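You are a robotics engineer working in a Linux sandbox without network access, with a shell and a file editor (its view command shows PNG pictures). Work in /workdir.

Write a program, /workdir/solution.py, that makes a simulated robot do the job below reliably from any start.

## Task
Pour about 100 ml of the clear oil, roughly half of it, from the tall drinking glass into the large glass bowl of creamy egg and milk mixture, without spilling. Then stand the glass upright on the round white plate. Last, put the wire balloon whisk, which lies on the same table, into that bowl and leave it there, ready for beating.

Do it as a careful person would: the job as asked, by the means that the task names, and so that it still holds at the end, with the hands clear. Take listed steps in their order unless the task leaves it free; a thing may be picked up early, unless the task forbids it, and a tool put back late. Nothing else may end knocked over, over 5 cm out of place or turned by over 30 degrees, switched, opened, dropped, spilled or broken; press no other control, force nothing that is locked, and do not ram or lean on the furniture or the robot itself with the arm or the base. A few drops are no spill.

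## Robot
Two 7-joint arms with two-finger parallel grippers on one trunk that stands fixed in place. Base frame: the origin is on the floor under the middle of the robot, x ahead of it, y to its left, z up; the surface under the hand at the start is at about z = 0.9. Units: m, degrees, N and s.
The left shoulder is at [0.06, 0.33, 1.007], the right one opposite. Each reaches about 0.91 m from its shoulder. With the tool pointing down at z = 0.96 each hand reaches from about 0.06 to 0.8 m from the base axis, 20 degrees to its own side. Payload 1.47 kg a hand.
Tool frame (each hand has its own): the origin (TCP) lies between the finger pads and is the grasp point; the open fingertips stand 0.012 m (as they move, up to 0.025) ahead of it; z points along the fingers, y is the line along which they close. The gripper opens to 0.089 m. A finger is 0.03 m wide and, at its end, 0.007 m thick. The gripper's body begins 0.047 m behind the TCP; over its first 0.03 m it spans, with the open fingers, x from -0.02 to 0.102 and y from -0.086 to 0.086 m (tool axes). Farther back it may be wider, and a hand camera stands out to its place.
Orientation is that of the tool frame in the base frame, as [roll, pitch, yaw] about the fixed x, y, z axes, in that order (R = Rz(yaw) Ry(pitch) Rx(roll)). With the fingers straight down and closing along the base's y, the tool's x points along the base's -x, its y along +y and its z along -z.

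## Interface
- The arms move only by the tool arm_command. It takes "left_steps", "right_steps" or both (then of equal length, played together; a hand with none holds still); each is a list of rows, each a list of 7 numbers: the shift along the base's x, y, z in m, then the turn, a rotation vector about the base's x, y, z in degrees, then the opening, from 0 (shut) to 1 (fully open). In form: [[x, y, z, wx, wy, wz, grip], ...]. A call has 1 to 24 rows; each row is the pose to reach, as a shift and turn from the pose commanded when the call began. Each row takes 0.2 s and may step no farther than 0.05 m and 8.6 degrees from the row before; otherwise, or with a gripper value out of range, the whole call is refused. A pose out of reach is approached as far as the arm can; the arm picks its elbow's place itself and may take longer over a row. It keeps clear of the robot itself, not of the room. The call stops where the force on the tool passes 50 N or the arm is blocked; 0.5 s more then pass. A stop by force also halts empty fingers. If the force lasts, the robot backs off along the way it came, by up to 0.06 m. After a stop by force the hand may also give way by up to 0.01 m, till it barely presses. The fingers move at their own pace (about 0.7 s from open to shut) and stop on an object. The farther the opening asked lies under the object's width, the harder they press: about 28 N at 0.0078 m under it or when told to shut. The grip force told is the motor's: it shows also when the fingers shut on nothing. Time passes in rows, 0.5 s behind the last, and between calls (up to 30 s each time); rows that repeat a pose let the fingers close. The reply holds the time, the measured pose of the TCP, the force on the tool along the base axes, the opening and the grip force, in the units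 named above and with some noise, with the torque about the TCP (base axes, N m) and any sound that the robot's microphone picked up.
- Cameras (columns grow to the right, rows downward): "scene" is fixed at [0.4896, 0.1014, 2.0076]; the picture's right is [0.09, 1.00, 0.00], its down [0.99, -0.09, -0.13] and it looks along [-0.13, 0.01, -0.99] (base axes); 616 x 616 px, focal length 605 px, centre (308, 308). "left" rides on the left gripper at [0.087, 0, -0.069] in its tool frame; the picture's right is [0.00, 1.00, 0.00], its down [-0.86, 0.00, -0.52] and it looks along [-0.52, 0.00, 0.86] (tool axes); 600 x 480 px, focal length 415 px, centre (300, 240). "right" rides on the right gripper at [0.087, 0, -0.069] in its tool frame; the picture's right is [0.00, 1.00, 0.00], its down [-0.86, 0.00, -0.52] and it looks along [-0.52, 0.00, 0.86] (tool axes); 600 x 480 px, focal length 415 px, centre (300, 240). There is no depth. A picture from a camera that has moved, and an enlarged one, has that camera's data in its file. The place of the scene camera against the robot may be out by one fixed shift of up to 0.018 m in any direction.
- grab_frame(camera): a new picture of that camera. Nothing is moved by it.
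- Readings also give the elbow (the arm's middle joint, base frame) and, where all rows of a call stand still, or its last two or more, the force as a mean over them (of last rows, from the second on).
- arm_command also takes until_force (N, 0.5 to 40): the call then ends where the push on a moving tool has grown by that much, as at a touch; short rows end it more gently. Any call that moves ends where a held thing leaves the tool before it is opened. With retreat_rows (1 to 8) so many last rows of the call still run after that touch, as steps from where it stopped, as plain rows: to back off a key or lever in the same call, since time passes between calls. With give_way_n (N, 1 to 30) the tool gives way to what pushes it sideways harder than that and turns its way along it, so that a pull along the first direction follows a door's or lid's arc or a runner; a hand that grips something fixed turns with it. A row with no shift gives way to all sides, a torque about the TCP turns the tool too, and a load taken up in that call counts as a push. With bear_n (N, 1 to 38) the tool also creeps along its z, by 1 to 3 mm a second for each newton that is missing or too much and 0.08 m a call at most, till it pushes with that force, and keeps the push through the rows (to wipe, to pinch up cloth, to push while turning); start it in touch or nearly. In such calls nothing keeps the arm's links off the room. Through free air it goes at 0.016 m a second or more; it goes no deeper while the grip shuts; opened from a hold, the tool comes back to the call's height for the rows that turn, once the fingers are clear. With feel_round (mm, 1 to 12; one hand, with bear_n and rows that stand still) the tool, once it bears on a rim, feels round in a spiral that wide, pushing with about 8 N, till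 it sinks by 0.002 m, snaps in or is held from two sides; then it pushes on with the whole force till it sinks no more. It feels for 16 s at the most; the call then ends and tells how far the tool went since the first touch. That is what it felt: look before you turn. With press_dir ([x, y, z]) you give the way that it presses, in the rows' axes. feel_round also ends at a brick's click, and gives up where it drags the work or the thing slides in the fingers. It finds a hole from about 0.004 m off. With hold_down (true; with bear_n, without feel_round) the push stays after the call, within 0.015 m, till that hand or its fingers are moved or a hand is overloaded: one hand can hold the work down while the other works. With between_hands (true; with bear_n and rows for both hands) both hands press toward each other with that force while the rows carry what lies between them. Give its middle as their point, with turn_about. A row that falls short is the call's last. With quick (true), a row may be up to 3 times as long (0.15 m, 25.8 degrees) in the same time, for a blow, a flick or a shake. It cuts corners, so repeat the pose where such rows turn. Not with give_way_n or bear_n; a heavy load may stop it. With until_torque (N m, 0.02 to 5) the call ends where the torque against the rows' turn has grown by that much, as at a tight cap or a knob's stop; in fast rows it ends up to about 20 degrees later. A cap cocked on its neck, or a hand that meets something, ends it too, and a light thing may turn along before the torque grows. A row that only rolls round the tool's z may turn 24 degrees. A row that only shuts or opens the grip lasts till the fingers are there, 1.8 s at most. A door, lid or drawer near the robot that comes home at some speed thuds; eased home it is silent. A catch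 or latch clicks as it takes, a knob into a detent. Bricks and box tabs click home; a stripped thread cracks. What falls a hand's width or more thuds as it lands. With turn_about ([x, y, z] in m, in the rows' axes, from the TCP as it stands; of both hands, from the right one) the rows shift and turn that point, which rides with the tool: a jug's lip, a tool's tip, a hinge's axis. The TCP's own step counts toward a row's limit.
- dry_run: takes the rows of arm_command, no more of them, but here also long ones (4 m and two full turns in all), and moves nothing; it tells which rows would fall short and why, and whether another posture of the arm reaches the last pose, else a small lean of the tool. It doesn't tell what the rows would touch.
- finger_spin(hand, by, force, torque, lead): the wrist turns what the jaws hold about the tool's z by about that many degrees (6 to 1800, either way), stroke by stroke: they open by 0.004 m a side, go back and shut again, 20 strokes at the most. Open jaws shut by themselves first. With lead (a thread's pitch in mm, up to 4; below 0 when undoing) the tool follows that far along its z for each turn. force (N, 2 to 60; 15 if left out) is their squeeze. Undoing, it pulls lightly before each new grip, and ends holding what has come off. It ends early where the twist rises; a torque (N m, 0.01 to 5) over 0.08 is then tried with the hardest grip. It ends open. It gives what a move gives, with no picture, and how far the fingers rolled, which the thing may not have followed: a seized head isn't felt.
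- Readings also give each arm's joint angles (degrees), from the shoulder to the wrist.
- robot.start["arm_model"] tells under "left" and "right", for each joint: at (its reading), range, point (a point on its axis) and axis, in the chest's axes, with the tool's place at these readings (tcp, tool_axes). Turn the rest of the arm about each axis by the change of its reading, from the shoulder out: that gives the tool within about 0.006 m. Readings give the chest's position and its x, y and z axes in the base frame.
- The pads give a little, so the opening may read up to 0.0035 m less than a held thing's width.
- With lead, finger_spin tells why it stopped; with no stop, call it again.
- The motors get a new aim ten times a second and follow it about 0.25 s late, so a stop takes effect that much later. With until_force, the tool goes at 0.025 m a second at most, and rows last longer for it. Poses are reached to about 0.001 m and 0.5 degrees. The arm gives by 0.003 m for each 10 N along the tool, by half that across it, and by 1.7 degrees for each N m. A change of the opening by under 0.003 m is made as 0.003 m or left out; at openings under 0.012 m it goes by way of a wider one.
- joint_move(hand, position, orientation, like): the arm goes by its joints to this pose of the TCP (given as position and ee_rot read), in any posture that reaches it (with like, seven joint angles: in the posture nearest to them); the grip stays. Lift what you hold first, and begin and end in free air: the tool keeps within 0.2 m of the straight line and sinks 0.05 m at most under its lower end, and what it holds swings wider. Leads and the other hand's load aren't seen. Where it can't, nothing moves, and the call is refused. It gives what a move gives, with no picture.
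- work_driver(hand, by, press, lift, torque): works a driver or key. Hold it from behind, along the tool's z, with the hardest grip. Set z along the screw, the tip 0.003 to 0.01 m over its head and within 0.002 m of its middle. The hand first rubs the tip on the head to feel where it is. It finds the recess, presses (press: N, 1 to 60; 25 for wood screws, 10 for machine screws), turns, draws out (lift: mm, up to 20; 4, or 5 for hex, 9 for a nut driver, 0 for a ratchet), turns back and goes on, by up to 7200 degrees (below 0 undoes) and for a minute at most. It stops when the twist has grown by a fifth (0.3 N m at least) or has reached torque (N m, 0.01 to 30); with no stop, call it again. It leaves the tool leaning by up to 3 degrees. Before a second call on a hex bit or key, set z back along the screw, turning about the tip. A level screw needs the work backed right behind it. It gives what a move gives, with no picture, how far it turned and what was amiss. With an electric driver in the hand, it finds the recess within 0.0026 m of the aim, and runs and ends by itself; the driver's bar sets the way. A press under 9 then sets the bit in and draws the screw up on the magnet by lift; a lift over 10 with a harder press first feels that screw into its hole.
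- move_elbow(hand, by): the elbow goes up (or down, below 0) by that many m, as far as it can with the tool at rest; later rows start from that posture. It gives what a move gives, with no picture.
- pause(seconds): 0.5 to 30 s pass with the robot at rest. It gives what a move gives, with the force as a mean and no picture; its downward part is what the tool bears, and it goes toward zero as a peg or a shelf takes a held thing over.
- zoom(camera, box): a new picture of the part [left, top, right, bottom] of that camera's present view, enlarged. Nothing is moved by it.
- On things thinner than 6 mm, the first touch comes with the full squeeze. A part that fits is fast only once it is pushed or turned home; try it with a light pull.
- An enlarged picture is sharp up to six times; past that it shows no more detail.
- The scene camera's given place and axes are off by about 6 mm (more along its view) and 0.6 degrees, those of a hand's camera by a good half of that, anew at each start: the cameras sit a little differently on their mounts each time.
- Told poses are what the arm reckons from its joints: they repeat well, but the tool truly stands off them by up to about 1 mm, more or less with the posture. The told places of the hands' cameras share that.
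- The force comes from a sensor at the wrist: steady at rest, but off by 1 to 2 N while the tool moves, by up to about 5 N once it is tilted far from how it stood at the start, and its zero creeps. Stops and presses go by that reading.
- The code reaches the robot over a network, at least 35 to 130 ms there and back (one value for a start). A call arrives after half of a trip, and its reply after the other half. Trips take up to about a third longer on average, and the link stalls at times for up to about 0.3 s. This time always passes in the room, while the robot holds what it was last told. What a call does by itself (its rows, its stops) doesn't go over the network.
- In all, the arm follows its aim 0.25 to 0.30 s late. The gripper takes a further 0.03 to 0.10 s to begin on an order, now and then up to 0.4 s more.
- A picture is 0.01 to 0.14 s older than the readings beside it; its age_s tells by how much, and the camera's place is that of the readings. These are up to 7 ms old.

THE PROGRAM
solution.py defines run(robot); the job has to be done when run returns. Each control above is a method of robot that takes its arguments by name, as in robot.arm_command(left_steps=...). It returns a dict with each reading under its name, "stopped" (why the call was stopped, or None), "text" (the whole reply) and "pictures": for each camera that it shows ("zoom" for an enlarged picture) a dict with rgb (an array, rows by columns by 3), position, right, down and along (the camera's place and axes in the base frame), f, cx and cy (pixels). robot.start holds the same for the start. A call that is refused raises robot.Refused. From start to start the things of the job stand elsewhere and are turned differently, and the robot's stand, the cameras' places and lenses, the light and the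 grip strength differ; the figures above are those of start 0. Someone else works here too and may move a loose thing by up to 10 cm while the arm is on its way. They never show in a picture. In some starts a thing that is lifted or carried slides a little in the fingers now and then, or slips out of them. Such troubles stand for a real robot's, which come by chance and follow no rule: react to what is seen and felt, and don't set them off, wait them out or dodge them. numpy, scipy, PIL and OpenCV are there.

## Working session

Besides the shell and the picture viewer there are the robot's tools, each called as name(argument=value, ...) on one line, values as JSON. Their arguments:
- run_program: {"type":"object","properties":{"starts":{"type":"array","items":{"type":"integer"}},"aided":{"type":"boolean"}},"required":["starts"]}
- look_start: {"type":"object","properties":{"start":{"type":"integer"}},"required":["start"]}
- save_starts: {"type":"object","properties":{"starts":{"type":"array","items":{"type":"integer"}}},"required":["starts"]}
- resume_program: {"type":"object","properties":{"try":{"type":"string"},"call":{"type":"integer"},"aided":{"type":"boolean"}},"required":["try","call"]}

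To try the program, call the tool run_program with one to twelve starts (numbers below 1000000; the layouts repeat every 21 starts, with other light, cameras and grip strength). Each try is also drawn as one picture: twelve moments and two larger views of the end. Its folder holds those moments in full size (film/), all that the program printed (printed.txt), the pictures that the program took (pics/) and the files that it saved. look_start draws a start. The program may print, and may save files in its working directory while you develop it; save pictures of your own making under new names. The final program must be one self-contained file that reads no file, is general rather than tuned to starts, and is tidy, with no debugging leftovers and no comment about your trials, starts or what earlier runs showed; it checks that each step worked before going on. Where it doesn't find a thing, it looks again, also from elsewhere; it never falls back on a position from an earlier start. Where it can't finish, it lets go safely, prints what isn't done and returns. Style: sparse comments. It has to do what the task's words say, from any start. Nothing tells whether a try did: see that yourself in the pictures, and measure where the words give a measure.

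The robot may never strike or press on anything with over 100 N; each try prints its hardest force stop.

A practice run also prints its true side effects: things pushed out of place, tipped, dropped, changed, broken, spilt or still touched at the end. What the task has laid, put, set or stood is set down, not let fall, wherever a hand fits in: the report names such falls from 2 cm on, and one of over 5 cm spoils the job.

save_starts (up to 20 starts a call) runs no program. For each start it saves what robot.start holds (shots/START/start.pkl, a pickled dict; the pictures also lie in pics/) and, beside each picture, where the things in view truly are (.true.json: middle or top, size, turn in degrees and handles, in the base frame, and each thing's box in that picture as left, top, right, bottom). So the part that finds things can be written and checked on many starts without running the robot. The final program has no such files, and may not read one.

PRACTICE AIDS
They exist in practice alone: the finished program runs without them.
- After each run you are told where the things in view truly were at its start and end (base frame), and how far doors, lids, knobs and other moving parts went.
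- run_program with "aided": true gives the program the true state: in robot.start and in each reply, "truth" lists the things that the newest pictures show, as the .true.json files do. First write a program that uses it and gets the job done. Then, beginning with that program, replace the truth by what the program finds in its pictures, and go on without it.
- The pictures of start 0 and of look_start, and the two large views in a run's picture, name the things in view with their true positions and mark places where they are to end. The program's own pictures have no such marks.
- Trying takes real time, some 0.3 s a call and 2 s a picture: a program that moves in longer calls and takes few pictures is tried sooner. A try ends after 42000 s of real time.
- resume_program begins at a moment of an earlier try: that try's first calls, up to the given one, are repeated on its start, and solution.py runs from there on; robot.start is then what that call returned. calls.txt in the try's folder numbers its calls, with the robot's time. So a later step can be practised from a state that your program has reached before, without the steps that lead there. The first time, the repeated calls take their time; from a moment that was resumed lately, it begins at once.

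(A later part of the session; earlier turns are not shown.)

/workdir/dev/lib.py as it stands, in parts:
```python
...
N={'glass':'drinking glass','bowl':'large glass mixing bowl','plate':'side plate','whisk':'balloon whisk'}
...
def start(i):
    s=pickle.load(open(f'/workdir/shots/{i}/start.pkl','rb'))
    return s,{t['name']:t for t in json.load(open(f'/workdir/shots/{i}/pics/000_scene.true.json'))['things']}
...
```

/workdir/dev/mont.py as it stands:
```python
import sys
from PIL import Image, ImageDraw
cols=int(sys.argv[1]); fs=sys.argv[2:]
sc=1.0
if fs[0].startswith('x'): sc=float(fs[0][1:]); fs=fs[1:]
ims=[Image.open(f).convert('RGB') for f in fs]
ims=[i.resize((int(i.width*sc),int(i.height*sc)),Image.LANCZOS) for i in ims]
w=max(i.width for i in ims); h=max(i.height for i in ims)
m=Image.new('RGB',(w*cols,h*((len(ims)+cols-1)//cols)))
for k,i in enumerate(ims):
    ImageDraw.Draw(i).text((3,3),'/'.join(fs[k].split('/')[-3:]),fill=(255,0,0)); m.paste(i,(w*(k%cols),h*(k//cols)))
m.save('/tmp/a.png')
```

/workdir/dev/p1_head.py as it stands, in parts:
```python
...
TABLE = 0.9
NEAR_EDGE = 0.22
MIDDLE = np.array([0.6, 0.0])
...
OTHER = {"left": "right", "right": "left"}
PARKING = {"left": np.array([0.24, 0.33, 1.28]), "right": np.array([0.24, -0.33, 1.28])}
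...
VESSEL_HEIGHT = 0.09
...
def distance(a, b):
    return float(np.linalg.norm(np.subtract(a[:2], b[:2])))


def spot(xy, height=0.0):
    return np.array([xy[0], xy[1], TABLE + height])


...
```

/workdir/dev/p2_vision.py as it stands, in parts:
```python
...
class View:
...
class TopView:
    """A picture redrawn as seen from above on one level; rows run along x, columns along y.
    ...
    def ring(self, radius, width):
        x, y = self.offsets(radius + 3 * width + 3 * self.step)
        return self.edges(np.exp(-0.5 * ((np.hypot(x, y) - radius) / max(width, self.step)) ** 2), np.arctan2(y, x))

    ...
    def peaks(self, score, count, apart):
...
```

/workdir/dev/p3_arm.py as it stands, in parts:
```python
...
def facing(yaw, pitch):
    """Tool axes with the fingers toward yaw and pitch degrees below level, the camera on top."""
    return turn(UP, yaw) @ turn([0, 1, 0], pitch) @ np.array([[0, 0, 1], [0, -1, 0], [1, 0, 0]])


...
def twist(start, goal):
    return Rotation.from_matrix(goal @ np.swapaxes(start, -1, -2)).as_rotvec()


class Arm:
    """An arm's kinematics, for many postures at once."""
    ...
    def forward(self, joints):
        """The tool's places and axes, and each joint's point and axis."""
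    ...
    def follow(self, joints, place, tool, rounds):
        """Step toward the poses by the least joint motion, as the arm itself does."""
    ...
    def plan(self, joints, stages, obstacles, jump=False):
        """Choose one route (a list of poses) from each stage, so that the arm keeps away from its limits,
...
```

```bash
cd /workdir; cat > /tmp/t2.py <<'E'
exec(open('/workdir/dev/lib.py').read())
s,_=start(1)
for hand,sg in (('left',1),('right',-1)):
    arm=Arm(s,hand); print(arm.range.tolist())
    for name,pose in [('180/110',(PARKING[hand],facing(180,110))),('180-25/110',(PARKING[hand],facing(180-25*sg,110))),('180+25/110',(PARKING[hand],facing(180+25*sg,110))),
        ('-25/20',(PARKING[hand],facing(-25*sg,20))),('-25/30',(PARKING[hand],facing(-25*sg,30))),('-30/20 x.3',(PARKING[hand]+[0.04,0,0],facing(-30*sg,20)))]:
        pl=arm.plan(s[hand+'_joint angles'],[[[pose]]],np.array([(0,0,0.06,2)]),True)
        print(hand,name)
        for c,q,_ in pl: print('    ',round(c,2),q.round(), arm.forward(q[None])[2][0,3].round(2))
E
python3 /tmp/t2.py; grep -h "REFUSED\|jump" runs/010_start*/printed.txt | cut -c1-150
```

```text
[[-175.0, 175.0], [-116.0, 118.0], [-175.0, 175.0], [-3.0, 181.0], [-175.0, 175.0], [-95.0, 178.0], [-175.0, 175.0]]
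left 180/110
     0.4 [  60.  -58.   -8.  105.  -27.  117. -141.] [-0.04  0.52  1.21]
     0.49 [  45.  -56.   -7.  107.  -20.  112. -151.] [-0.09  0.49  1.21]
     0.91 [  27.  -55.   -5.  107.  -12.  108. -163.] [-0.13  0.43  1.22]
left 180-25/110
     0.65 [-29. -52.   1. 106.  18. 112. 136.] [-0.11  0.23  1.23]
     0.79 [ -3. -52.  -4. 107.   7. 108. 152.] [-0.14  0.32  1.23]
     0.93 [  6. -53.  -6. 107.   3. 107. 158.] [-0.14  0.36  1.22]
left 180+25/110
     0.33 [  52.  -52.   -5.  104.  -27.  119. -121.] [-0.06  0.49  1.23]
     0.35 [  39.  -52.   -3.  105.  -22.  115. -130.] [-0.09  0.46  1.23]
     0.41 [  21.  -52.    0.  106.  -15.  111. -141.] [-0.12  0.4   1.23]
     0.56 [   2.  -52.    4.  107.   -7.  108. -153.] [-0.14  0.33  1.23]
left -25/20
     0.55 [-33. -84. -14. 143.  45.  82. -55.] [-0.19  0.18  1.09]
     0.59 [-22. -87. -14. 144.  38.  75. -47.] [-0.21  0.23  1.07]
     0.61 [-18. -88. -14. 145.  35.  73. -45.] [-0.22  0.25  1.07]
     0.77 [  60.  -73.   -1.  121.  145.  -69. -154.] [-0.07  0.56  1.14]
     0.86 [ 19. -97. -13. 147.  -0.  61. -14.] [-0.22  0.44  1.02]
     1.0 [ -27.  -53.  -21.  124. -133.  -78.  113.] [-0.13  0.25  1.22]
     1.19 [  44. -102.  -10.  146.  -25.   67.    8.] [-0.15  0.54  1.  ]
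     1.5 [  71. -104.   -2.  143.  -44.   81.   26.] [-0.04  0.61  0.98]
left -25/30
     0.5 [-30. -78. -12. 135.  38.  87. -51.] [-0.18  0.2   1.12]
     0.51 [-21. -80. -12. 136.  32.  82. -45.] [-0.2   0.24  1.11]
     0.52 [-15. -81. -12. 137.  28.  79. -40.] [-0.22  0.27  1.1 ]
     0.62 [ 19. -89. -12. 138.  -0.  71. -13.] [-0.21  0.43  1.06]
     0.72 [ 43. -93.  -9. 138. -21.  75.   7.] [-0.15  0.54  1.04]
     0.8 [ 67. -95.  -4. 135. -38.  87.  24.] [-0.05  0.6   1.03]
     0.87 [  60.  -65.   -4.  113.  149.  -77. -158.] [-0.06  0.54  1.18]
     1.32 [ -27.  -48.  -16.  115. -139.  -83.  119.] [-0.11  0.26  1.24]
left -30/20 x.3
     0.5 [-29. -76. -12. 143.  49.  78. -60.] [-0.18  0.21  1.13]
     0.5 [-20. -78. -13. 143.  43.  72. -55.] [-0.2   0.25  1.12]
     0.51 [-14. -80. -14. 144.  38.  68. -51.] [-0.21  0.28  1.11]
     0.65 [ 21. -90. -18. 147.   3.  56. -21.] [-0.21  0.45  1.06]
     0.92 [  66.  -72.   -9.  120.  143.  -66. -159.] [-0.04  0.57  1.15]
     0.96 [ -25.  -45.  -20.  122. -128.  -77.  106.] [-0.1   0.27  1.25]
     1.01 [ -27.  -45.  -20.  123. -127.  -79.  105.] [-0.1   0.27  1.25]
     1.34 [  69. -103.  -11.  143.  -45.   74.   19.] [-0.04  0.61  0.99]
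[[-175.0, 175.0], [-116.0, 118.0], [-175.0, 175.0], [-3.0, 181.0], [-175.0, 175.0], [-95.0, 178.0], [-175.0, 175.0]]
right 180/110
     0.4 [  60.  -58.   -8.  105.  -27.  117. -140.] [-0.04 -0.53  1.21]
     0.44 [  52.  -57.   -8.  106.  -23.  115. -146.] [-0.07 -0.51  1.21]
     0.92 [  27.  -55.   -5.  107.  -12.  108. -162.] [-0.13 -0.43  1.22]
right 180-25/110
     0.65 [-29. -52.   1. 106.  18. 112. 136.] [-0.11 -0.23  1.23]
     0.79 [ -3. -52.  -4. 107.   7. 108. 153.] [-0.14 -0.32  1.23]
     0.93 [  6. -53.  -6. 107.   3. 107. 158.] [-0.14 -0.36  1.22]
     1.6 [  58.  -60.  -12.  105.  -21.  114. -167.] [-0.05 -0.53  1.2 ]
right 180+25/110
     0.33 [  52.  -52.   -5.  104.  -27.  119. -121.] [-0.06 -0.49  1.23]
     0.34 [  48.  -52.   -5.  105.  -25.  118. -124.] [-0.07 -0.48  1.23]
     0.42 [  21.  -52.    0.  106.  -15.  111. -141.] [-0.12 -0.4   1.23]
     0.57 [   2.  -52.    4.  107.   -7.  108. -153.] [-0.14 -0.33  1.23]
right -25/20
     0.56 [-33. -84. -14. 143.  45.  82. -55.] [-0.19 -0.18  1.09]
     0.6 [-22. -87. -14. 144.  38.  75. -47.] [-0.21 -0.23  1.07]
     0.64 [-11. -90. -14. 145.  29.  69. -40.] [-0.23 -0.29  1.06]
     0.77 [  60.  -73.   -1.  121.  145.  -69. -154.] [-0.07 -0.56  1.14]
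     0.86 [ 19. -98. -13. 147.  -0.  61. -13.] [-0.22 -0.44  1.02]
     1.0 [ -27.  -53.  -21.  124. -133.  -78.  113.] [-0.13 -0.25  1.22]
     1.19 [  44. -102.  -10.  146.  -25.   67.    8.] [-0.15 -0.54  1.  ]
     1.5 [  71. -104.   -2.  143.  -44.   81.   26.] [-0.04 -0.61  0.98]
right -25/30
     0.5 [-30. -78. -12. 135.  38.  87. -51.] [-0.18 -0.2   1.12]
     0.51 [-21. -80. -12. 136.  32.  82. -45.] [-0.2  -0.24  1.11]
     0.54 [ -7. -83. -12. 137.  22.  76. -35.] [-0.22 -0.3   1.09]
     0.63 [ 19. -89. -12. 139.  -0.  71. -13.] [-0.21 -0.43  1.06]
     0.72 [ 43. -93.  -9. 138. -21.  75.   7.] [-0.15 -0.54  1.04]
     0.8 [ 67. -95.  -4. 135. -38.  87.  24.] [-0.05 -0.6   1.03]
     0.87 [  60.  -65.   -4.  113.  149.  -77. -158.] [-0.06 -0.54  1.18]
     1.32 [ -27.  -48.  -16.  115. -139.  -83.  119.] [-0.11 -0.26  1.24]
right -30/20 x.3
     0.5 [-29. -76. -12. 143.  49.  78. -60.] [-0.18 -0.21  1.13]
     0.51 [-20. -78. -13. 143.  43.  72. -55.] [-0.2  -0.25  1.12]
     0.54 [ -7. -82. -15. 145.  33.  64. -46.] [-0.22 -0.31  1.1 ]
     0.66 [ 21. -90. -18. 147.   3.  56. -21.] [-0.21 -0.45  1.06]
     0.92 [  66.  -72.   -9.  120.  143.  -66. -159.] [-0.04 -0.57  1.15]
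     0.96 [ -25.  -45.  -20.  123. -128.  -77.  106.] [-0.1  -0.27  1.25]
     1.0 [ -27.  -45.  -20.  123. -127.  -79.  105.] [-0.1  -0.27  1.25]
     1.34 [  69. -103.  -11.  143.  -45.   74.   19.] [-0.04 -0.61  0.99]
  [0.0] REFUSED joint_move was refused: it found no way there; nothing moved
  [3.0] jump left [18.0, -54.5, -3.3, 107.7, -8.2, 107.1, -168.3] [  48.  -20.  -13.   95.   -4.  105. -146.]
  [3.0] REFUSED joint_move was refused: it found no way there; nothing moved
  [6.2] jump right [29.1, -55.0, -5.1, 107.3, -13.3, 108.9, -161.0] [  56.  -15.  -18.   90.   -5.  104. -142.]
  [30.6] jump right [26.9, -23.1, 10.2, 133.7, -84.2, 47.7, 104.8] [ 29. -23.   8. 134. -85.  48. 105.]
  [160.3] REFUSED joint_move was refused: it found no way there; nothing moved
  [162.3] REFUSED joint_move was refused: it found no way there; nothing moved
  [170.8] jump left [8.7, -27.0, -7.3, 122.7, -5.9, 53.4, 5.2] [ 11. -27.  -9. 123.  -7.  53.   6.]
  [204.6] jump left [46.7, -56.7, -7.3, 106.7, -21.0, 112.7, -149.4] [  48.  -20.  -13.   95.   -4.  105. -146.]
  [0.0] REFUSED joint_move was refused: it found no way there; nothing moved
  [2.4] jump left [52.9, -57.2, -7.9, 106.1, -23.7, 114.7, -145.2] [  58.  -23.  -21.   80.   -9.  121. -146.]
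  [2.4] REFUSED joint_move was refused: it found no way there; nothing moved
  [6.0] jump right [26.8, -54.9, -4.6, 107.4, -12.4, 108.5, -162.3] [  53.  -12.  -15.   88.   -3.  104. -142.]
  [27.9] jump right [11.1, -19.4, -12.0, 130.1, 81.4, 56.0, -105.5] [  10.  -19.  -11.  130.   82.   56. -106.]
  [157.4] REFUSED joint_move was refused: it found no way there; nothing moved
  [159.2] REFUSED joint_move was refused: it found no way there; nothing moved
  [166.5] jump left [9.0, -34.0, -19.7, 125.9, -5.5, 56.0, -10.2] [ 10. -34. -20. 126.  -6.  56. -10.]
  [195.1] REFUSED joint_move was refused: it found no way there; nothing moved
  [197.0] REFUSED joint_move was refused: it found no way there; nothing moved
  [0.0] REFUSED joint_move was refused: it found no way there; nothing moved
  [2.6] jump left [39.4, -55.7, -6.5, 106.8, -17.8, 111.0, -153.9] [  64.  -31.  -23.  101.  -12.  108. -140.]
  [2.6] REFUSED joint_move was refused: it found no way there; nothing moved
  [5.7] jump right [-22.5, -54.6, 4.0, 107.5, 10.4, 107.8, 165.3] [-54.  -9.  22.  84.   3. 104. 148.]
  [25.7] jump right [37.1, -5.2, 25.4, 115.9, -77.9, 72.2, 108.0] [ 39.  -5.  24. 116. -78.  73. 108.]
  [153.5] REFUSED joint_move was refused: it found no way there; nothing moved
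  [158.0] jump right [-48.5, -56.7, 7.6, 106.3, 21.8, 113.4, 148.3] [-54.  -9.  22.  84.   3. 104. 148.]
  [164.8] jump left [8.1, -35.0, -24.5, 125.3, -7.8, 57.0, -11.7] [  8. -35. -24. 125.  -8.  57. -11.]
  [196.6] jump left [39.4, -55.8, -6.6, 106.8, -17.8, 111.1, -154.1] [  64.  -31.  -23.  101.  -12.  108. -140.]
  [0.0] REFUSED joint_move was refused: it found no way there; nothing moved
  [2.7] jump left [45.3, -56.5, -7.2, 106.6, -20.4, 112.4, -150.3] [  48.  -25.   -5.   95.   -2.  110. -138.]
  [2.7] REFUSED joint_move was refused: it found no way there; nothing moved
  [5.5] jump right [13.0, -54.3, -2.3, 107.8, -6.0, 106.8, -171.5] [  41.   -7.    5.   73.    1.  114. -133.]
  [30.3] jump right [16.8, -1.0, 30.0, 112.2, -84.6, 58.4, 105.9] [ 17.  -1.  29. 112. -84.  59. 106.]
  [162.3] jump right [39.2, -55.8, -6.6, 106.8, -17.7, 110.9, -154.4] [  41.   -7.    5.   73.    1.  114. -133.]
  [168.5] jump left [29.8, -19.4, -36.9, 112.7, -8.8, 52.2, -5.0] [ 32. -20. -38. 113. -10.  53.  -4.]
  [196.9] REFUSED joint_move was refused: it found no way there; nothing moved
  [202.8] jump left [18.0, -54.8, -3.1, 108.1, -8.4, 106.9, -168.1] [  48.  -25.   -5.   95.   -2.  110. -138.]
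  [2.2] jump left [12.8, -54.4, -2.3, 108.0, -6.0, 106.6, -171.5] [  75.  -32.  -29.   99.  -16.  109. -135.]
  [2.2] REFUSED joint_move was refused: it found no way there; nothing moved
  [4.8] REFUSED joint_move was refused: it found no way there; nothing moved
  [32.0] jump right [34.0, -14.6, 22.6, 125.0, -77.0, 65.1, 107.0] [ 37. -14.  21. 125. -77.  66. 107.]
  [161.9] REFUSED joint_move was refused: it found no way there; nothing moved
  [169.9] jump right [13.1, -54.2, -2.2, 107.7, -6.1, 106.8, -171.1] [  37.   -4.    2.   80.    0.  104. -141.]
  [177.1] jump left [7.9, -37.6, -17.5, 128.7, -8.0, 56.7, -4.9] [  9. -38. -18. 129.  -8.  57.  -5.]
  [210.6] jump left [63.5, -58.3, -8.6, 105.3, -27.8, 118.4, -138.3] [  75.  -32.  -29.   99.  -16.  109. -135.]
  [0.0] REFUSED joint_move was refused: it found no way there; nothing moved
  [2.3] jump left [65.1, -58.4, -8.6, 105.1, -28.5, 119.2, -137.4] [  71.  -32.  -26.   89.  -15.  120. -139.]
  [2.3] REFUSED joint_move was refused: it found no way there; nothing moved
  [5.6] jump right [18.0, -54.7, -3.5, 107.9, -8.2, 107.0, -168.4] [  46.   -6.    4.   82.    0.  104. -129.]
  [31.1] jump right [41.4, -33.0, 22.4, 139.7, -71.7, 54.2, 101.8] [ 44. -33.  21. 140. -73.  55. 102.]
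  [157.8] REFUSED joint_move was refused: it found no way there; nothing moved
  [165.5] jump right [17.9, -54.4, -3.3, 107.8, -8.3, 107.1, -168.3] [  46.   -6.    4.   82.    0.  104. -129.]
  [171.2] jump left [25.2, -61.6, -31.6, 132.3, -28.3, 72.6, 0.2] [ 28. -63. -32. 132. -30.  74.   2.]
  [199.9] REFUSED joint_move was refused: it found no way there; nothing moved
  [201.6] REFUSED joint_move was refused: it found no way there; nothing moved
```

```bash
cd /workdir; python3 dev/mont.py 3 runs/010_start2/pics/00*_scene.png runs/010_start2/pics/00[5-9]_left.png runs/010_start2/pics/0[01][0-9]_right.png; ls runs/010_start2/pics | head -30; head -20 runs/010_start2/printed.txt | cut -c1-200
```

```text
000_left.json
000_left.png
000_right.json
000_right.png
000_scene.json
000_scene.png
008_scene.json
008_scene.png
009_left.json
009_left.png
010_right.json
010_right.png
011_scene.json
011_scene.png
012_scene.json
012_scene.png
013_scene.json
013_scene.png
014_scene.json
014_scene.png
017_right.json
017_right.png
019_right.json
019_right.png
021_right.json
021_right.png
024_right.json
024_right.png
026_right.json
026_right.png
  [0.0] REFUSED joint_move was refused: it found no way there; nothing moved
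  [1.1]       TRUE glass [ 0.6   -0.07   0.954] {'yaw': -90.0, 'tilt': 0}
  [1.1]       TRUE bowl [0.65  0.15  0.952] {'yaw': -90.0, 'tilt': 0}
  [1.1]       TRUE plate [ 0.48 -0.21  0.91] {'yaw': -90.0, 'tilt': 0}
  [1.1]       TRUE whisk [0.501 0.43  0.922] {'yaw': 0.0, 'tilt': 5}
  [2.4] jump left [52.9, -57.2, -7.9, 106.1, -23.7, 114.7, -145.2] [  58.  -23.  -21.   80.   -9.  121. -146.]
  [2.4] REFUSED joint_move was refused: it found no way there; nothing moved
  [6.0] jump right [26.8, -54.9, -4.6, 107.4, -12.4, 108.5, -162.3] [  53.  -12.  -15.   88.   -3.  104. -142.]
  [6.0] mount left [ 0.0022 -0.0017  0.0045  0.4481] 0.9479166666666666
  [6.0] mount right [-0.0026  0.     -0.0035  0.3039] 1.0
  [6.0] spot glass 0.78 [ 0.6036 -0.0952] 0.0 0.7
  [6.0] spot bowl 0.9 [0.654  0.1215] 0.0 0.7
  [6.0] spot plate 0.86 [ 0.4815 -0.237 ] 0.0 0.7
  [6.0] shifts [[0.0052, 0.032], [-0.0015, 0.03], [0.0045, 0.03]]
  [6.0] vessels [[0.74, -0.342, 0.105, 1.0], [0.32, 0.155, 0.05, 1.0], [0.308, 0.0, 0.055, 1.0]]
  [6.0] spot whisk 0.4 [0.514  0.4292] -1.5 0.7
  [6.0] spot glass 0.75 [ 0.6084 -0.0651] -1.5 0.14
  [6.0] spot bowl 0.86 [0.6585 0.1515] -1.5 0.14
  [6.0] spot plate 0.84 [ 0.486 -0.207] -1.5 0.14
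  [27.9] jump right [11.1, -19.4, -12.0, 130.1, 81.4, 56.0, -105.5] [  10.  -19.  -11.  130.   82.   56. -106.]
```

View /tmp/a.png

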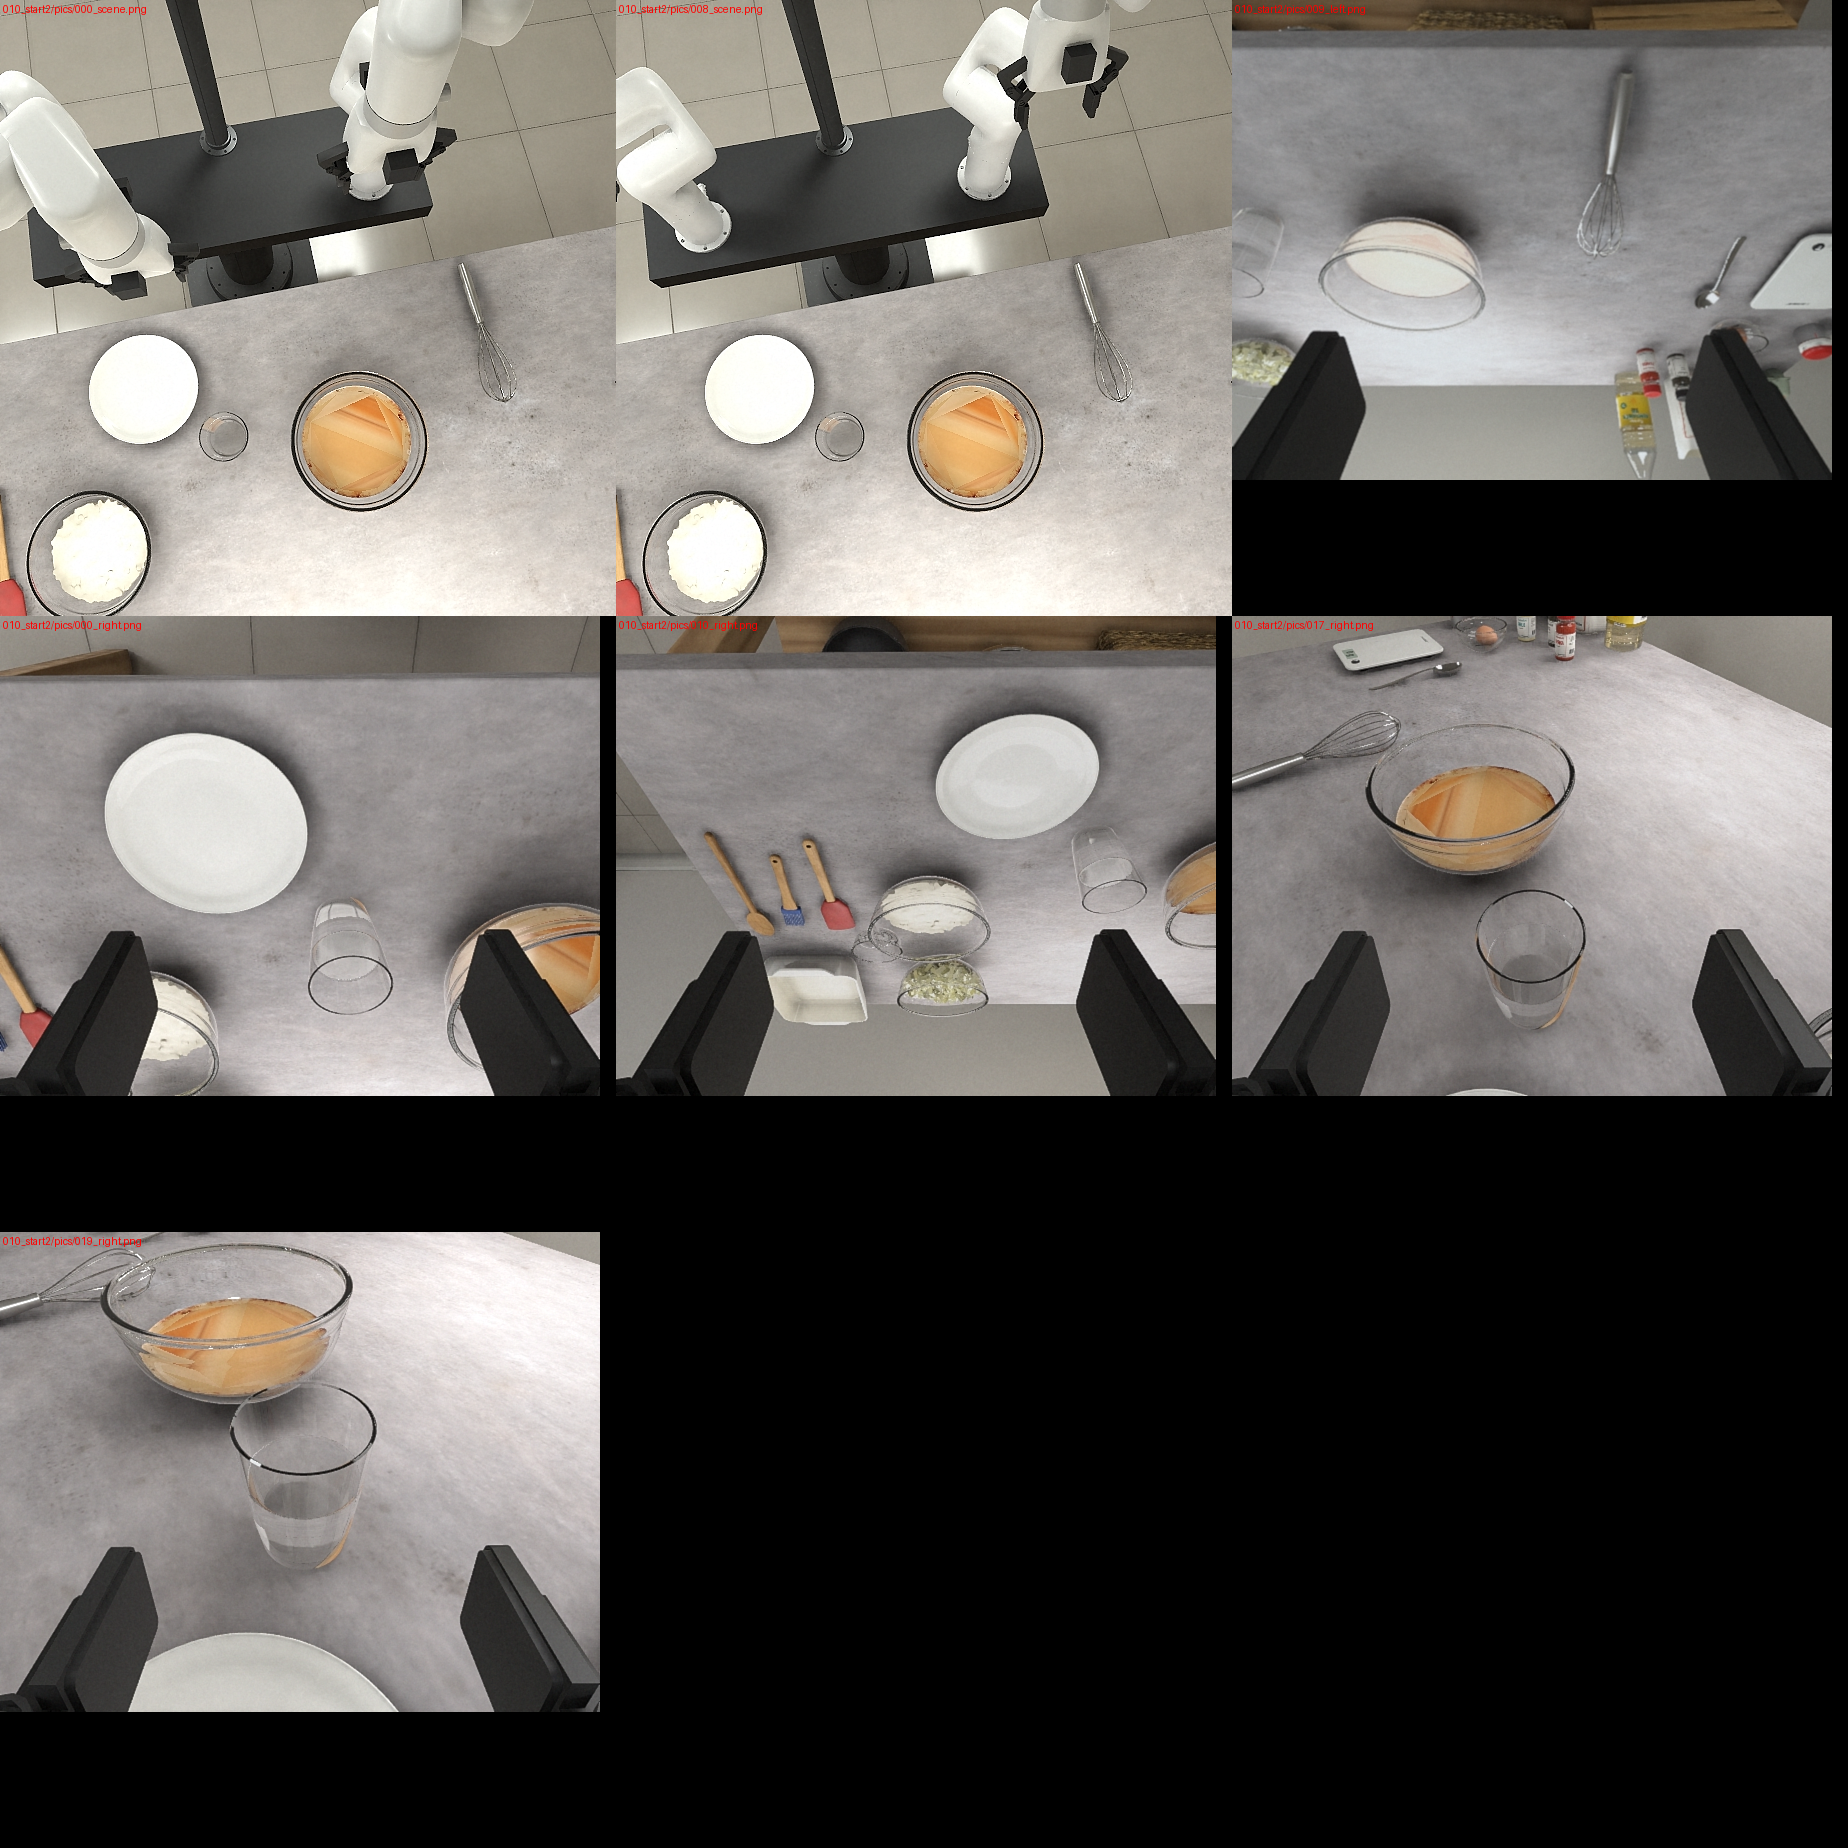

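```bash
cd /workdir; cat > /tmp/t3.py <<'E'
exec(open('/workdir/dev/lib.py').read())
def fv(view):
    top = TopView(view, spot(MIDDLE, VESSEL_HEIGHT), 0.6, 0.0025)
    rims = [(score, xy, radius) for radius in np.arange(0.04, 0.14, 0.0025)
            for score, xy in top.peaks(top.ring(radius, 0.001), 3, radius)]
    found = []
    for score, xy, radius in sorted(rims, key=lambda rim: -rim[0]):
        if score > 0.33 and xy[0] - radius > NEAR_EDGE and all(distance(xy, at) > max(r, radius) for at, r,_ in found):
            found.append((xy, radius,score))
    return found
for i in range(0,24):
    s,T=start(i)
    g=np.array(T[N['glass']]['centre'][:2]) if N['glass'] in T else np.zeros(2)
    print(i,g,[(tuple((xy-g).round(2).tolist()),round(float(r),3),round(sc,2)) for xy,r,sc in fv(View(s['pictures']['scene']))])
s,T=start(2)
for n,t in T.items(): print(n,t['centre'],t.get('size'))
E
python3 /tmp/t3.py
```

```text
0 [ 0.55 -0.07] [((0.05, 0.22), 0.113, 0.89), ((0.14, -0.24), 0.095, 0.88), ((-0.11, -0.11), 0.093, 0.85), ((0.0, 0.01), 0.04, 0.68)]
1 [ 0.65 -0.17] [((0.04, 0.21), 0.115, 0.9), ((-0.12, -0.14), 0.095, 0.85), ((-0.01, -0.01), 0.04, 0.62), ((0.12, -0.26), 0.09, 0.39), ((-0.32, 0.11), 0.075, 0.37)]
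2 [ 0.6  -0.07] [((0.06, 0.2), 0.113, 0.9), ((-0.11, -0.15), 0.093, 0.86), ((0.14, -0.27), 0.095, 0.73), ((0.0, -0.03), 0.04, 0.67), ((-0.28, 0.22), 0.04, 0.46), ((-0.29, 0.07), 0.045, 0.41), ((-0.28, -0.24), 0.048, 0.34)]
3 [ 0.6  -0.02] [((-0.12, -0.14), 0.093, 0.87), ((0.06, 0.22), 0.11, 0.86), ((0.15, -0.25), 0.095, 0.85), ((0.01, -0.01), 0.04, 0.6)]
4 [ 0.7  -0.07] [((-0.11, -0.1), 0.093, 0.89), ((0.06, 0.22), 0.11, 0.88), ((0.01, -0.01), 0.04, 0.56), ((0.13, -0.21), 0.075, 0.52), ((-0.4, 0.25), 0.04, 0.35), ((-0.36, 0.49), 0.055, 0.34)]
5 [ 0.6  -0.07] [((0.05, 0.22), 0.113, 0.88), ((-0.1, -0.14), 0.093, 0.86), ((-0.01, -0.0), 0.04, 0.65), ((-0.26, -0.07), 0.04, 0.4), ((-0.34, 0.36), 0.04, 0.38), ((-0.27, 0.01), 0.048, 0.35), ((0.12, -0.24), 0.085, 0.35)]
6 [ 0.5  -0.02] [((0.15, -0.25), 0.095, 0.88), ((0.05, 0.22), 0.113, 0.88), ((-0.1, -0.12), 0.093, 0.84), ((0.01, 0.0), 0.04, 0.65), ((0.28, -0.32), 0.045, 0.41)]
7 [ 0.7  -0.17] [((-0.11, -0.14), 0.093, 0.9), ((0.05, 0.21), 0.113, 0.9), ((-0.01, -0.01), 0.04, 0.65), ((-0.32, 0.11), 0.093, 0.4), ((-0.42, 0.46), 0.043, 0.38)]
8 [ 0.55 -0.02] [((0.04, 0.22), 0.113, 0.87), ((0.12, -0.25), 0.095, 0.78), ((-0.13, -0.1), 0.093, 0.61), ((0.26, -0.32), 0.045, 0.59), ((-0.01, -0.01), 0.04, 0.56)]
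9 [ 0.55 -0.07] [((0.07, 0.22), 0.113, 0.86), ((0.16, -0.24), 0.095, 0.72), ((-0.1, -0.1), 0.093, 0.65), ((0.29, -0.31), 0.045, 0.62), ((0.02, -0.01), 0.043, 0.48), ((-0.28, -0.07), 0.045, 0.41)]
10 [ 0.5  -0.07] [((-0.09, -0.11), 0.093, 0.89), ((0.07, 0.22), 0.113, 0.87), ((0.02, 0.01), 0.04, 0.63), ((0.16, -0.22), 0.075, 0.58)]
11 [ 0.7  -0.07] [((-0.08, -0.14), 0.093, 0.88), ((0.07, 0.22), 0.113, 0.84), ((0.16, -0.24), 0.095, 0.74), ((0.02, 0.0), 0.04, 0.68), ((-0.31, -0.06), 0.078, 0.43)]
12 [ 0.55 -0.22] [((0.04, 0.22), 0.113, 0.89), ((-0.11, -0.13), 0.093, 0.87), ((-0.01, -0.0), 0.04, 0.65), ((0.13, -0.25), 0.093, 0.49)]
13 [ 0.55 -0.07] [((0.06, 0.24), 0.113, 0.86), ((0.01, 0.02), 0.04, 0.6), ((-0.11, -0.1), 0.093, 0.58), ((0.14, -0.2), 0.075, 0.57), ((-0.27, 0.1), 0.04, 0.36)]
14 [ 0.6  -0.17] [((0.08, 0.22), 0.113, 0.84), ((-0.08, -0.15), 0.095, 0.84), ((0.03, -0.0), 0.04, 0.62), ((-0.26, 0.16), 0.048, 0.39), ((-0.26, -0.01), 0.058, 0.36)]
15 [ 0.6  -0.07] [((0.07, 0.22), 0.113, 0.89), ((-0.1, -0.11), 0.093, 0.87), ((0.02, -0.0), 0.04, 0.64), ((0.14, -0.21), 0.073, 0.37), ((-0.28, -0.14), 0.04, 0.36), ((-0.28, 0.16), 0.058, 0.35)]
16 [ 0.55 -0.07] [((-0.12, -0.14), 0.093, 0.87), ((0.04, 0.23), 0.113, 0.86), ((-0.01, 0.01), 0.04, 0.67), ((0.13, -0.24), 0.093, 0.37)]
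17 [ 0.6  -0.07] [((-0.11, -0.15), 0.093, 0.86), ((0.06, 0.22), 0.113, 0.85), ((0.01, -0.0), 0.04, 0.65), ((-0.3, 0.46), 0.048, 0.37), ((-0.29, -0.05), 0.058, 0.36)]
18 [ 0.55 -0.07] [((0.05, 0.23), 0.113, 0.85), ((-0.11, -0.12), 0.093, 0.83), ((0.0, 0.01), 0.04, 0.56), ((0.13, -0.24), 0.09, 0.42)]
19 [ 0.6  -0.07] [((0.12, -0.23), 0.095, 0.87), ((0.03, 0.22), 0.113, 0.87), ((-0.12, -0.12), 0.093, 0.84), ((-0.02, 0.01), 0.04, 0.63)]
20 [ 0.55 -0.02] [((-0.11, -0.12), 0.093, 0.89), ((0.05, 0.23), 0.113, 0.83), ((0.13, -0.23), 0.095, 0.79), ((-0.0, 0.01), 0.04, 0.57)]
21 [ 0.55 -0.07] [((0.05, 0.22), 0.11, 0.88), ((-0.12, -0.13), 0.093, 0.86), ((-0.0, -0.01), 0.04, 0.67), ((-0.28, -0.08), 0.04, 0.36)]
22 [ 0.65 -0.17] [((0.05, 0.22), 0.115, 0.91), ((-0.11, -0.13), 0.093, 0.86), ((0.0, -0.01), 0.04, 0.68), ((-0.32, 0.11), 0.08, 0.42), ((0.12, -0.25), 0.085, 0.36)]
23 [ 0.6  -0.07] [((0.04, 0.25), 0.113, 0.88), ((-0.12, -0.12), 0.093, 0.87), ((-0.01, 0.02), 0.04, 0.64), ((0.12, -0.22), 0.088, 0.35), ((-0.3, -0.03), 0.053, 0.33)]
drinking glass [0.6, -0.07, 0.954] [0.082, 0.082, 0.108]
large glass mixing bowl [0.65, 0.15, 0.952] [0.228, 0.228, 0.103]
side plate [0.48, -0.21, 0.91] [0.2, 0.197, 0.02]
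balloon whisk [0.501, 0.43, 0.922] [0.281, 0.066, 0.063]
```

```bash
cd /workdir; cat > /tmp/t4.py <<'E'
exec(open('/workdir/dev/lib.py').read())
def park_routes(hand, pose):
    parked = np.array([0.3,0.33*(1 if hand=='left' else -1),1.28]), facing(-20 * np.sign(PARKING[hand][1]), 25)
    halfway = (pose[0] + parked[0]) / 2 + [0.03,0,0]
    level = Rotation.from_rotvec(twist(pose[1], parked[1]) / 2).as_matrix() @ pose[1]
    return [[(halfway, tool), parked] for tool in (level, facing(90, 70), facing(-90, 70))]
def test(s,hand,q):
    arm=Arm(s,hand); p,R=(x[0] for x in arm.forward(np.array([q],float))[:2])
    far=PARKING[OTHER[hand]]
    obs=np.array([(0, 0, 0.06, 2), (0.06, far[1], 0.12, 2)])
    up=(spot(p,max(p[2]-TABLE,0.26)),R)
    routes=[[up]+r for r in park_routes(hand,up)]
    pl=arm.plan(q,[routes],obs)
    out=''
    if pl:
        j=np.array([q],float)
        for pp,RR in routes[pl[0][2][0]]:
            t0,R0=arm.forward(j)[:2]; sp=twist(R0,RR[None])
            for sh in np.linspace(0.05,1,20): j=arm.follow(j,t0+sh*(pp-t0),Rotation.from_rotvec(sh*sp).as_matrix()@R0,3)[0]
        out=(j.round()[0],arm.forward(j)[2][0,3].round(2))
    print(hand,np.round(q),p.round(2),[(round(float(c),2),int(k[0])) for c,_,k in pl],*out)
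for i in range(0,21):
    s,_=start(i)
    for h in OTHER: test(s,h,s[h+'_joint angles'])
import re
for f in sorted(glob.glob('/workdir/runs/010_start*/printed.txt')):
    t=open(f).read()
    a=t[:t.index('stands')]; m=re.findall(r'at (right|left) \[.*?\] (\[.*?\])',a)[-1]; test(s,m[0],eval(m[1]))
    m=re.findall(r'at (right|left) \[.*?\] (\[.*?\])',t)[-1]; test(s,m[0],eval(m[1]))
E
python3 /tmp/t4.py
```

```text
left [  54.  -17.  -10.   67.   -4.  129. -138.] [0.27 0.17 1.33] [(0.81, 0), (0.84, 2)] [-14. -78.  -7. 143.  32.  62. -40.] [-0.21  0.27  1.12]
right [  41.   -6.    5.   73.    0.  114. -133.] [ 0.32 -0.05  1.27] [(0.78, 0), (0.8, 1)] [-18. -78.  -7. 143.  36.  65. -43.] [-0.2  -0.25  1.12]
left [  48.  -20.  -13.   95.   -4.  105. -146.] [0.36 0.16 1.21] [(0.76, 0), (0.8, 2)] [-15. -78.  -7. 143.  33.  63. -41.] [-0.21  0.26  1.12]
right [  56.  -15.  -18.   90.   -5.  104. -142.] [ 0.37 -0.13  1.21] [(0.76, 0), (0.79, 1)] [-10. -79.  -8. 143.  28.  60. -36.] [-0.22 -0.29  1.11]
left [  58.  -23.  -21.   80.   -9.  121. -146.] [0.32 0.22 1.29] [(0.83, 0), (0.87, 2)] [-12. -79.  -8. 143.  30.  61. -38.] [-0.21  0.28  1.12]
right [  53.  -12.  -15.   88.   -3.  104. -142.] [ 0.37 -0.11  1.21] [(0.76, 0), (0.8, 1)] [-11. -79.  -8. 143.  29.  61. -38.] [-0.21 -0.28  1.11]
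left [  64.  -31.  -23.  101.  -12.  108. -140.] [0.33 0.21 1.21] [(0.72, 0), (0.77, 2)] [ -6. -80.  -8. 144.  25.  59. -34.] [-0.22  0.31  1.11]
right [-54.  -9.  22.  84.   3. 104. 148.] [ 0.41 -0.52  1.21] [(0.98, 2)] [ 20. -85. -13. 145.  -6.  55.  -9.] [-0.21 -0.44  1.08]
left [  48.  -25.   -5.   95.   -2.  110. -138.] [0.29 0.14 1.24] [(0.69, 0), (0.72, 2)] [-16. -78.  -7. 143.  34.  64. -41.] [-0.21  0.26  1.12]
right [  41.   -7.    5.   73.    1.  114. -133.] [ 0.32 -0.05  1.27] [(0.77, 0), (0.79, 1)] [-18. -78.  -7. 143.  36.  65. -43.] [-0.2  -0.25  1.12]
left [  75.  -32.  -29.   99.  -16.  109. -135.] [0.34 0.2  1.21] [(0.73, 0), (0.78, 2)] [  2. -81. -10. 144.  16.  56. -27.] [-0.22  0.35  1.1 ]
right [  37.   -4.    2.   80.    0.  104. -141.] [ 0.39 -0.06  1.21] [(0.77, 0), (0.79, 1)] [-20. -78.  -6. 142.  37.  66. -44.] [-0.2  -0.24  1.12]
left [  71.  -32.  -26.   89.  -15.  120. -139.] [0.31 0.24 1.27] [(0.75, 0), (0.8, 2)] [ -2. -80.  -9. 144.  20.  58. -30.] [-0.22  0.33  1.11]
right [  46.   -6.    4.   82.    0.  104. -129.] [ 0.32 -0.01  1.21] [(0.75, 0), (0.77, 1)] [-13. -78.  -7. 143.  31.  62. -39.] [-0.21 -0.27  1.12]
left [  45.  -20.  -11.   96.   -4.  105. -147.] [0.36 0.17 1.21] [(0.77, 0), (0.81, 2)] [-17. -78.  -7. 143.  35.  64. -42.] [-0.2   0.25  1.12]
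right [  49.  -13.   -6.   69.   -2.  124. -138.] [ 0.29 -0.14  1.31] [(0.79, 0), (0.82, 1)] [-15. -78.  -7. 143.  33.  63. -41.] [-0.21 -0.26  1.12]
left [  74.  -36.  -24.   85.  -18.  127. -137.] [0.28 0.27 1.29] [(0.76, 0), (0.81, 2)] [ -1. -81.  -9. 144.  19.  57. -29.] [-0.22  0.34  1.11]
right [  36.   -4.    3.   80.    0.  104. -141.] [ 0.39 -0.06  1.21] [(0.77, 0), (0.79, 1)] [-21. -77.  -6. 142.  38.  66. -44.] [-0.2  -0.24  1.12]
left [  70.  -29.  -26.   91.  -14.  115. -139.] [0.33 0.22 1.25] [(0.74, 0), (0.8, 2)] [ -3. -80.  -9. 144.  21.  58. -31.] [-0.22  0.32  1.11]
right [  35.   -8.    1.   85.    0.  104. -144.] [ 0.38 -0.09  1.21] [(0.77, 0), (0.79, 1)] [-22. -77.  -6. 142.  38.  67. -45.] [-0.2  -0.23  1.12]
left [  57.  -22.  -20.   82.   -8.  119. -146.] [0.33 0.21 1.28] [(0.82, 0), (0.86, 2)] [-12. -79.  -8. 143.  30.  62. -38.] [-0.21  0.28  1.12]
right [  41.   -7.    4.   69.    0.  118. -135.] [ 0.31 -0.08  1.29] [(0.79, 0), (0.81, 1)] [-19. -78.  -6. 143.  37.  65. -44.] [-0.2  -0.24  1.12]
left [  62.  -20.  -23.   85.   -8.  113. -143.] [0.35 0.18 1.26] [(0.79, 0), (0.83, 2)] [ -7. -79.  -8. 144.  26.  59. -35.] [-0.22  0.3   1.11]
right [-52. -22.  11.  86.   4. 115. 140.] [ 0.3  -0.5   1.27] [(0.9, 2)] [ 28. -86. -14. 144. -14.  56.  -2.] [-0.19 -0.48  1.08]
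left [  40.  -14.    1.   75.    0.  119. -138.] [0.3  0.12 1.29] [(0.76, 0), (0.79, 2)] [-21. -77.  -6. 142.  38.  66. -45.] [-0.2   0.24  1.12]
right [  84.  -26.  -34.   82.  -17.  120. -135.] [ 0.33 -0.2   1.28] [(0.81, 0), (0.86, 1)] [  6. -82. -11. 145.  11.  55. -22.] [-0.22 -0.37  1.1 ]
left [  54.  -18.  -10.   69.   -4.  129. -138.] [0.27 0.18 1.33] [(0.8, 0), (0.82, 2)] [-14. -78.  -7. 143.  32.  63. -40.] [-0.21  0.27  1.12]
right [  36.   -3.    4.   79.    0.  104. -140.] [ 0.39 -0.06  1.21] [(0.77, 0), (0.79, 1)] [-20. -77.  -6. 142.  37.  66. -44.] [-0.2  -0.24  1.12]
left [  38.  -16.    2.   76.    0.  119. -140.] [0.29 0.13 1.29] [(0.76, 0), (0.78, 2)] [-22. -77.  -6. 142.  39.  67. -46.] [-0.2   0.23  1.12]
right [  69.  -18.  -27.   84.   -9.  112. -141.] [ 0.36 -0.16  1.25] [(0.79, 0), (0.83, 1)] [ -3. -80.  -9. 144.  21.  58. -31.] [-0.22 -0.32  1.11]
left [  53.  -23.   -9.   84.   -4.  120. -137.] [0.27 0.17 1.29] [(0.72, 0), (0.76, 2)] [-13. -78.  -7. 143.  31.  62. -39.] [-0.21  0.27  1.12]
right [  40.  -12.    4.   78.    1.  113. -136.] [ 0.31 -0.08  1.26] [(0.74, 0), (0.77, 1)] [-19. -77.  -7. 142.  37.  65. -44.] [-0.2  -0.24  1.12]
left [  55.  -23.  -10.   76.   -5.  127. -137.] [0.26 0.19 1.32] [(0.76, 0), (0.79, 2)] [-13. -79.  -7. 143.  31.  62. -39.] [-0.21  0.27  1.12]
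right [  34.   -7.    3.   84.    0.  104. -143.] [ 0.38 -0.09  1.21] [(0.77, 0), (0.79, 1)] [-22. -77.  -6. 142.  39.  67. -46.] [-0.2  -0.23  1.12]
left [  58.  -27.  -20.   99.   -9.  106. -143.] [0.34 0.19 1.21] [(0.74, 0), (0.78, 2)] [-10. -79.  -8. 144.  28.  60. -37.] [-0.21  0.29  1.11]
right [  41.  -10.    3.   76.    1.  114. -136.] [ 0.31 -0.08  1.27] [(0.75, 0), (0.78, 1)] [-19. -78.  -7. 143.  36.  65. -43.] [-0.2  -0.25  1.12]
left [  55.  -26.  -10.   80.   -6.  126. -137.] [0.25 0.2  1.31] [(0.74, 0), (0.77, 2)] [-14. -78.  -7. 143.  32.  62. -39.] [-0.21  0.27  1.12]
right [  42.   -9.    4.   79.    1.  110. -134.] [ 0.32 -0.05  1.25] [(0.74, 0), (0.77, 1)] [-18. -78.  -7. 143.  35.  64. -42.] [-0.2  -0.25  1.12]
left [  49.  -20.   -6.   80.   -2.  120. -138.] [0.28 0.15 1.29] [(0.74, 0), (0.77, 2)] [-16. -78.  -7. 143.  34.  63. -41.] [-0.21  0.26  1.12]
right [  43.  -11.   -6.   87.   -1.  104. -144.] [ 0.38 -0.11  1.21] [(0.77, 0), (0.8, 1)] [-17. -78.  -7. 143.  35.  64. -42.] [-0.21 -0.26  1.12]
left [  70.  -36.  -24.   91.  -16.  121. -138.] [0.3  0.26 1.27] [(0.74, 0), (0.79, 2)] [ -3. -80.  -9. 144.  21.  58. -31.] [-0.22  0.32  1.11]
right [  42.   -2.    7.   67.    0.  116. -131.] [ 0.32 -0.03  1.27] [(0.81, 0), (0.83, 1)] [-18. -78.  -7. 143.  35.  64. -42.] [-0.2  -0.25  1.12]
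right [ 27.  15.   7. 119. -70.  97. 137.] [ 0.53 -0.31  0.99] [(0.97, 0), (1.06, 2), (1.38, 1)] [ 60. -93. -12. 141. -44.  72.  23.] [-0.08 -0.59  1.04]
left [20. 16.  3. 69. -1. 92. -8.] [0.58 0.12 1.14] [(0.86, 0), (0.94, 2), (1.34, 1)] [ 11. -83. -12. 145.   6.  55. -18.] [-0.22  0.39  1.09]
right [   0.    9.  -16.  127.   70.   92. -138.] [ 0.49 -0.21  0.98] [(0.71, 0), (0.81, 1)] [-35. -76.  -5. 141.  48.  75. -53.] [-0.17 -0.18  1.13]
left [17.  7. -0. 79.  0. 96.  2.] [0.53 0.19 1.14] [(0.77, 0), (0.87, 2), (1.19, 1)] [ 13. -83. -12. 145.   3.  55. -16.] [-0.21  0.41  1.09]
right [ 34.   6.  20. 131. -75.  87. 138.] [ 0.48 -0.15  0.98] [(0.96, 0), (1.12, 2), (1.31, 1)] [ 61. -94. -12. 141. -45.  72.  24.] [-0.07 -0.59  1.04]
left [ 16.  22.  -7.  59.   2. 115.  -5.] [0.54 0.23 1.14] [(1.05, 0), (1.12, 2), (1.47, 1)] [ 13. -83. -12. 145.   3.  55. -16.] [-0.22  0.41  1.09]
right [ 20.  23.  23. 109. -78.  94. 133.] [ 0.58 -0.2   0.98] [(1.0, 0), (1.1, 2), (1.54, 1)] [ 51. -92. -13. 142. -38.  66.  18.] [-0.12 -0.57  1.05]
left [ 34.   5. -22.  88.   3.  75.  -4.] [0.59 0.2  1.14] [(0.77, 0), (0.9, 2), (1.27, 1)] [ 25. -86. -14. 145. -11.  55.  -4.] [-0.2   0.46  1.08]
right [ 32.  10.  17. 125. -68.  94. 139.] [ 0.48 -0.2   0.98] [(0.98, 0), (1.08, 2), (1.32, 1)] [ 62. -94. -12. 141. -46.  73.  25.] [-0.07 -0.6   1.04]
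left [ 18.  22.  -1.  59.   1. 114.   2.] [0.53 0.18 1.14] [(1.05, 0), (1.11, 2), (1.45, 1)] [ 14. -83. -12. 145.   2.  54. -15.] [-0.21  0.41  1.09]
right [ 34.   8.  30. 128. -57. 104. 144.] [ 0.38 -0.16  0.98] [(1.04, 0), (1.1, 2), (1.32, 1)] [ 69. -95. -10. 141. -51.  78.  28.] [-0.04 -0.61  1.03]
left [ 39. -12. -22. 100.  -3.  98.   3.] [0.43 0.23 1.13] [(0.72, 0), (0.84, 2), (1.15, 1)] [ 31. -87. -14. 144. -18.  57.   1.] [-0.18  0.49  1.07]
```

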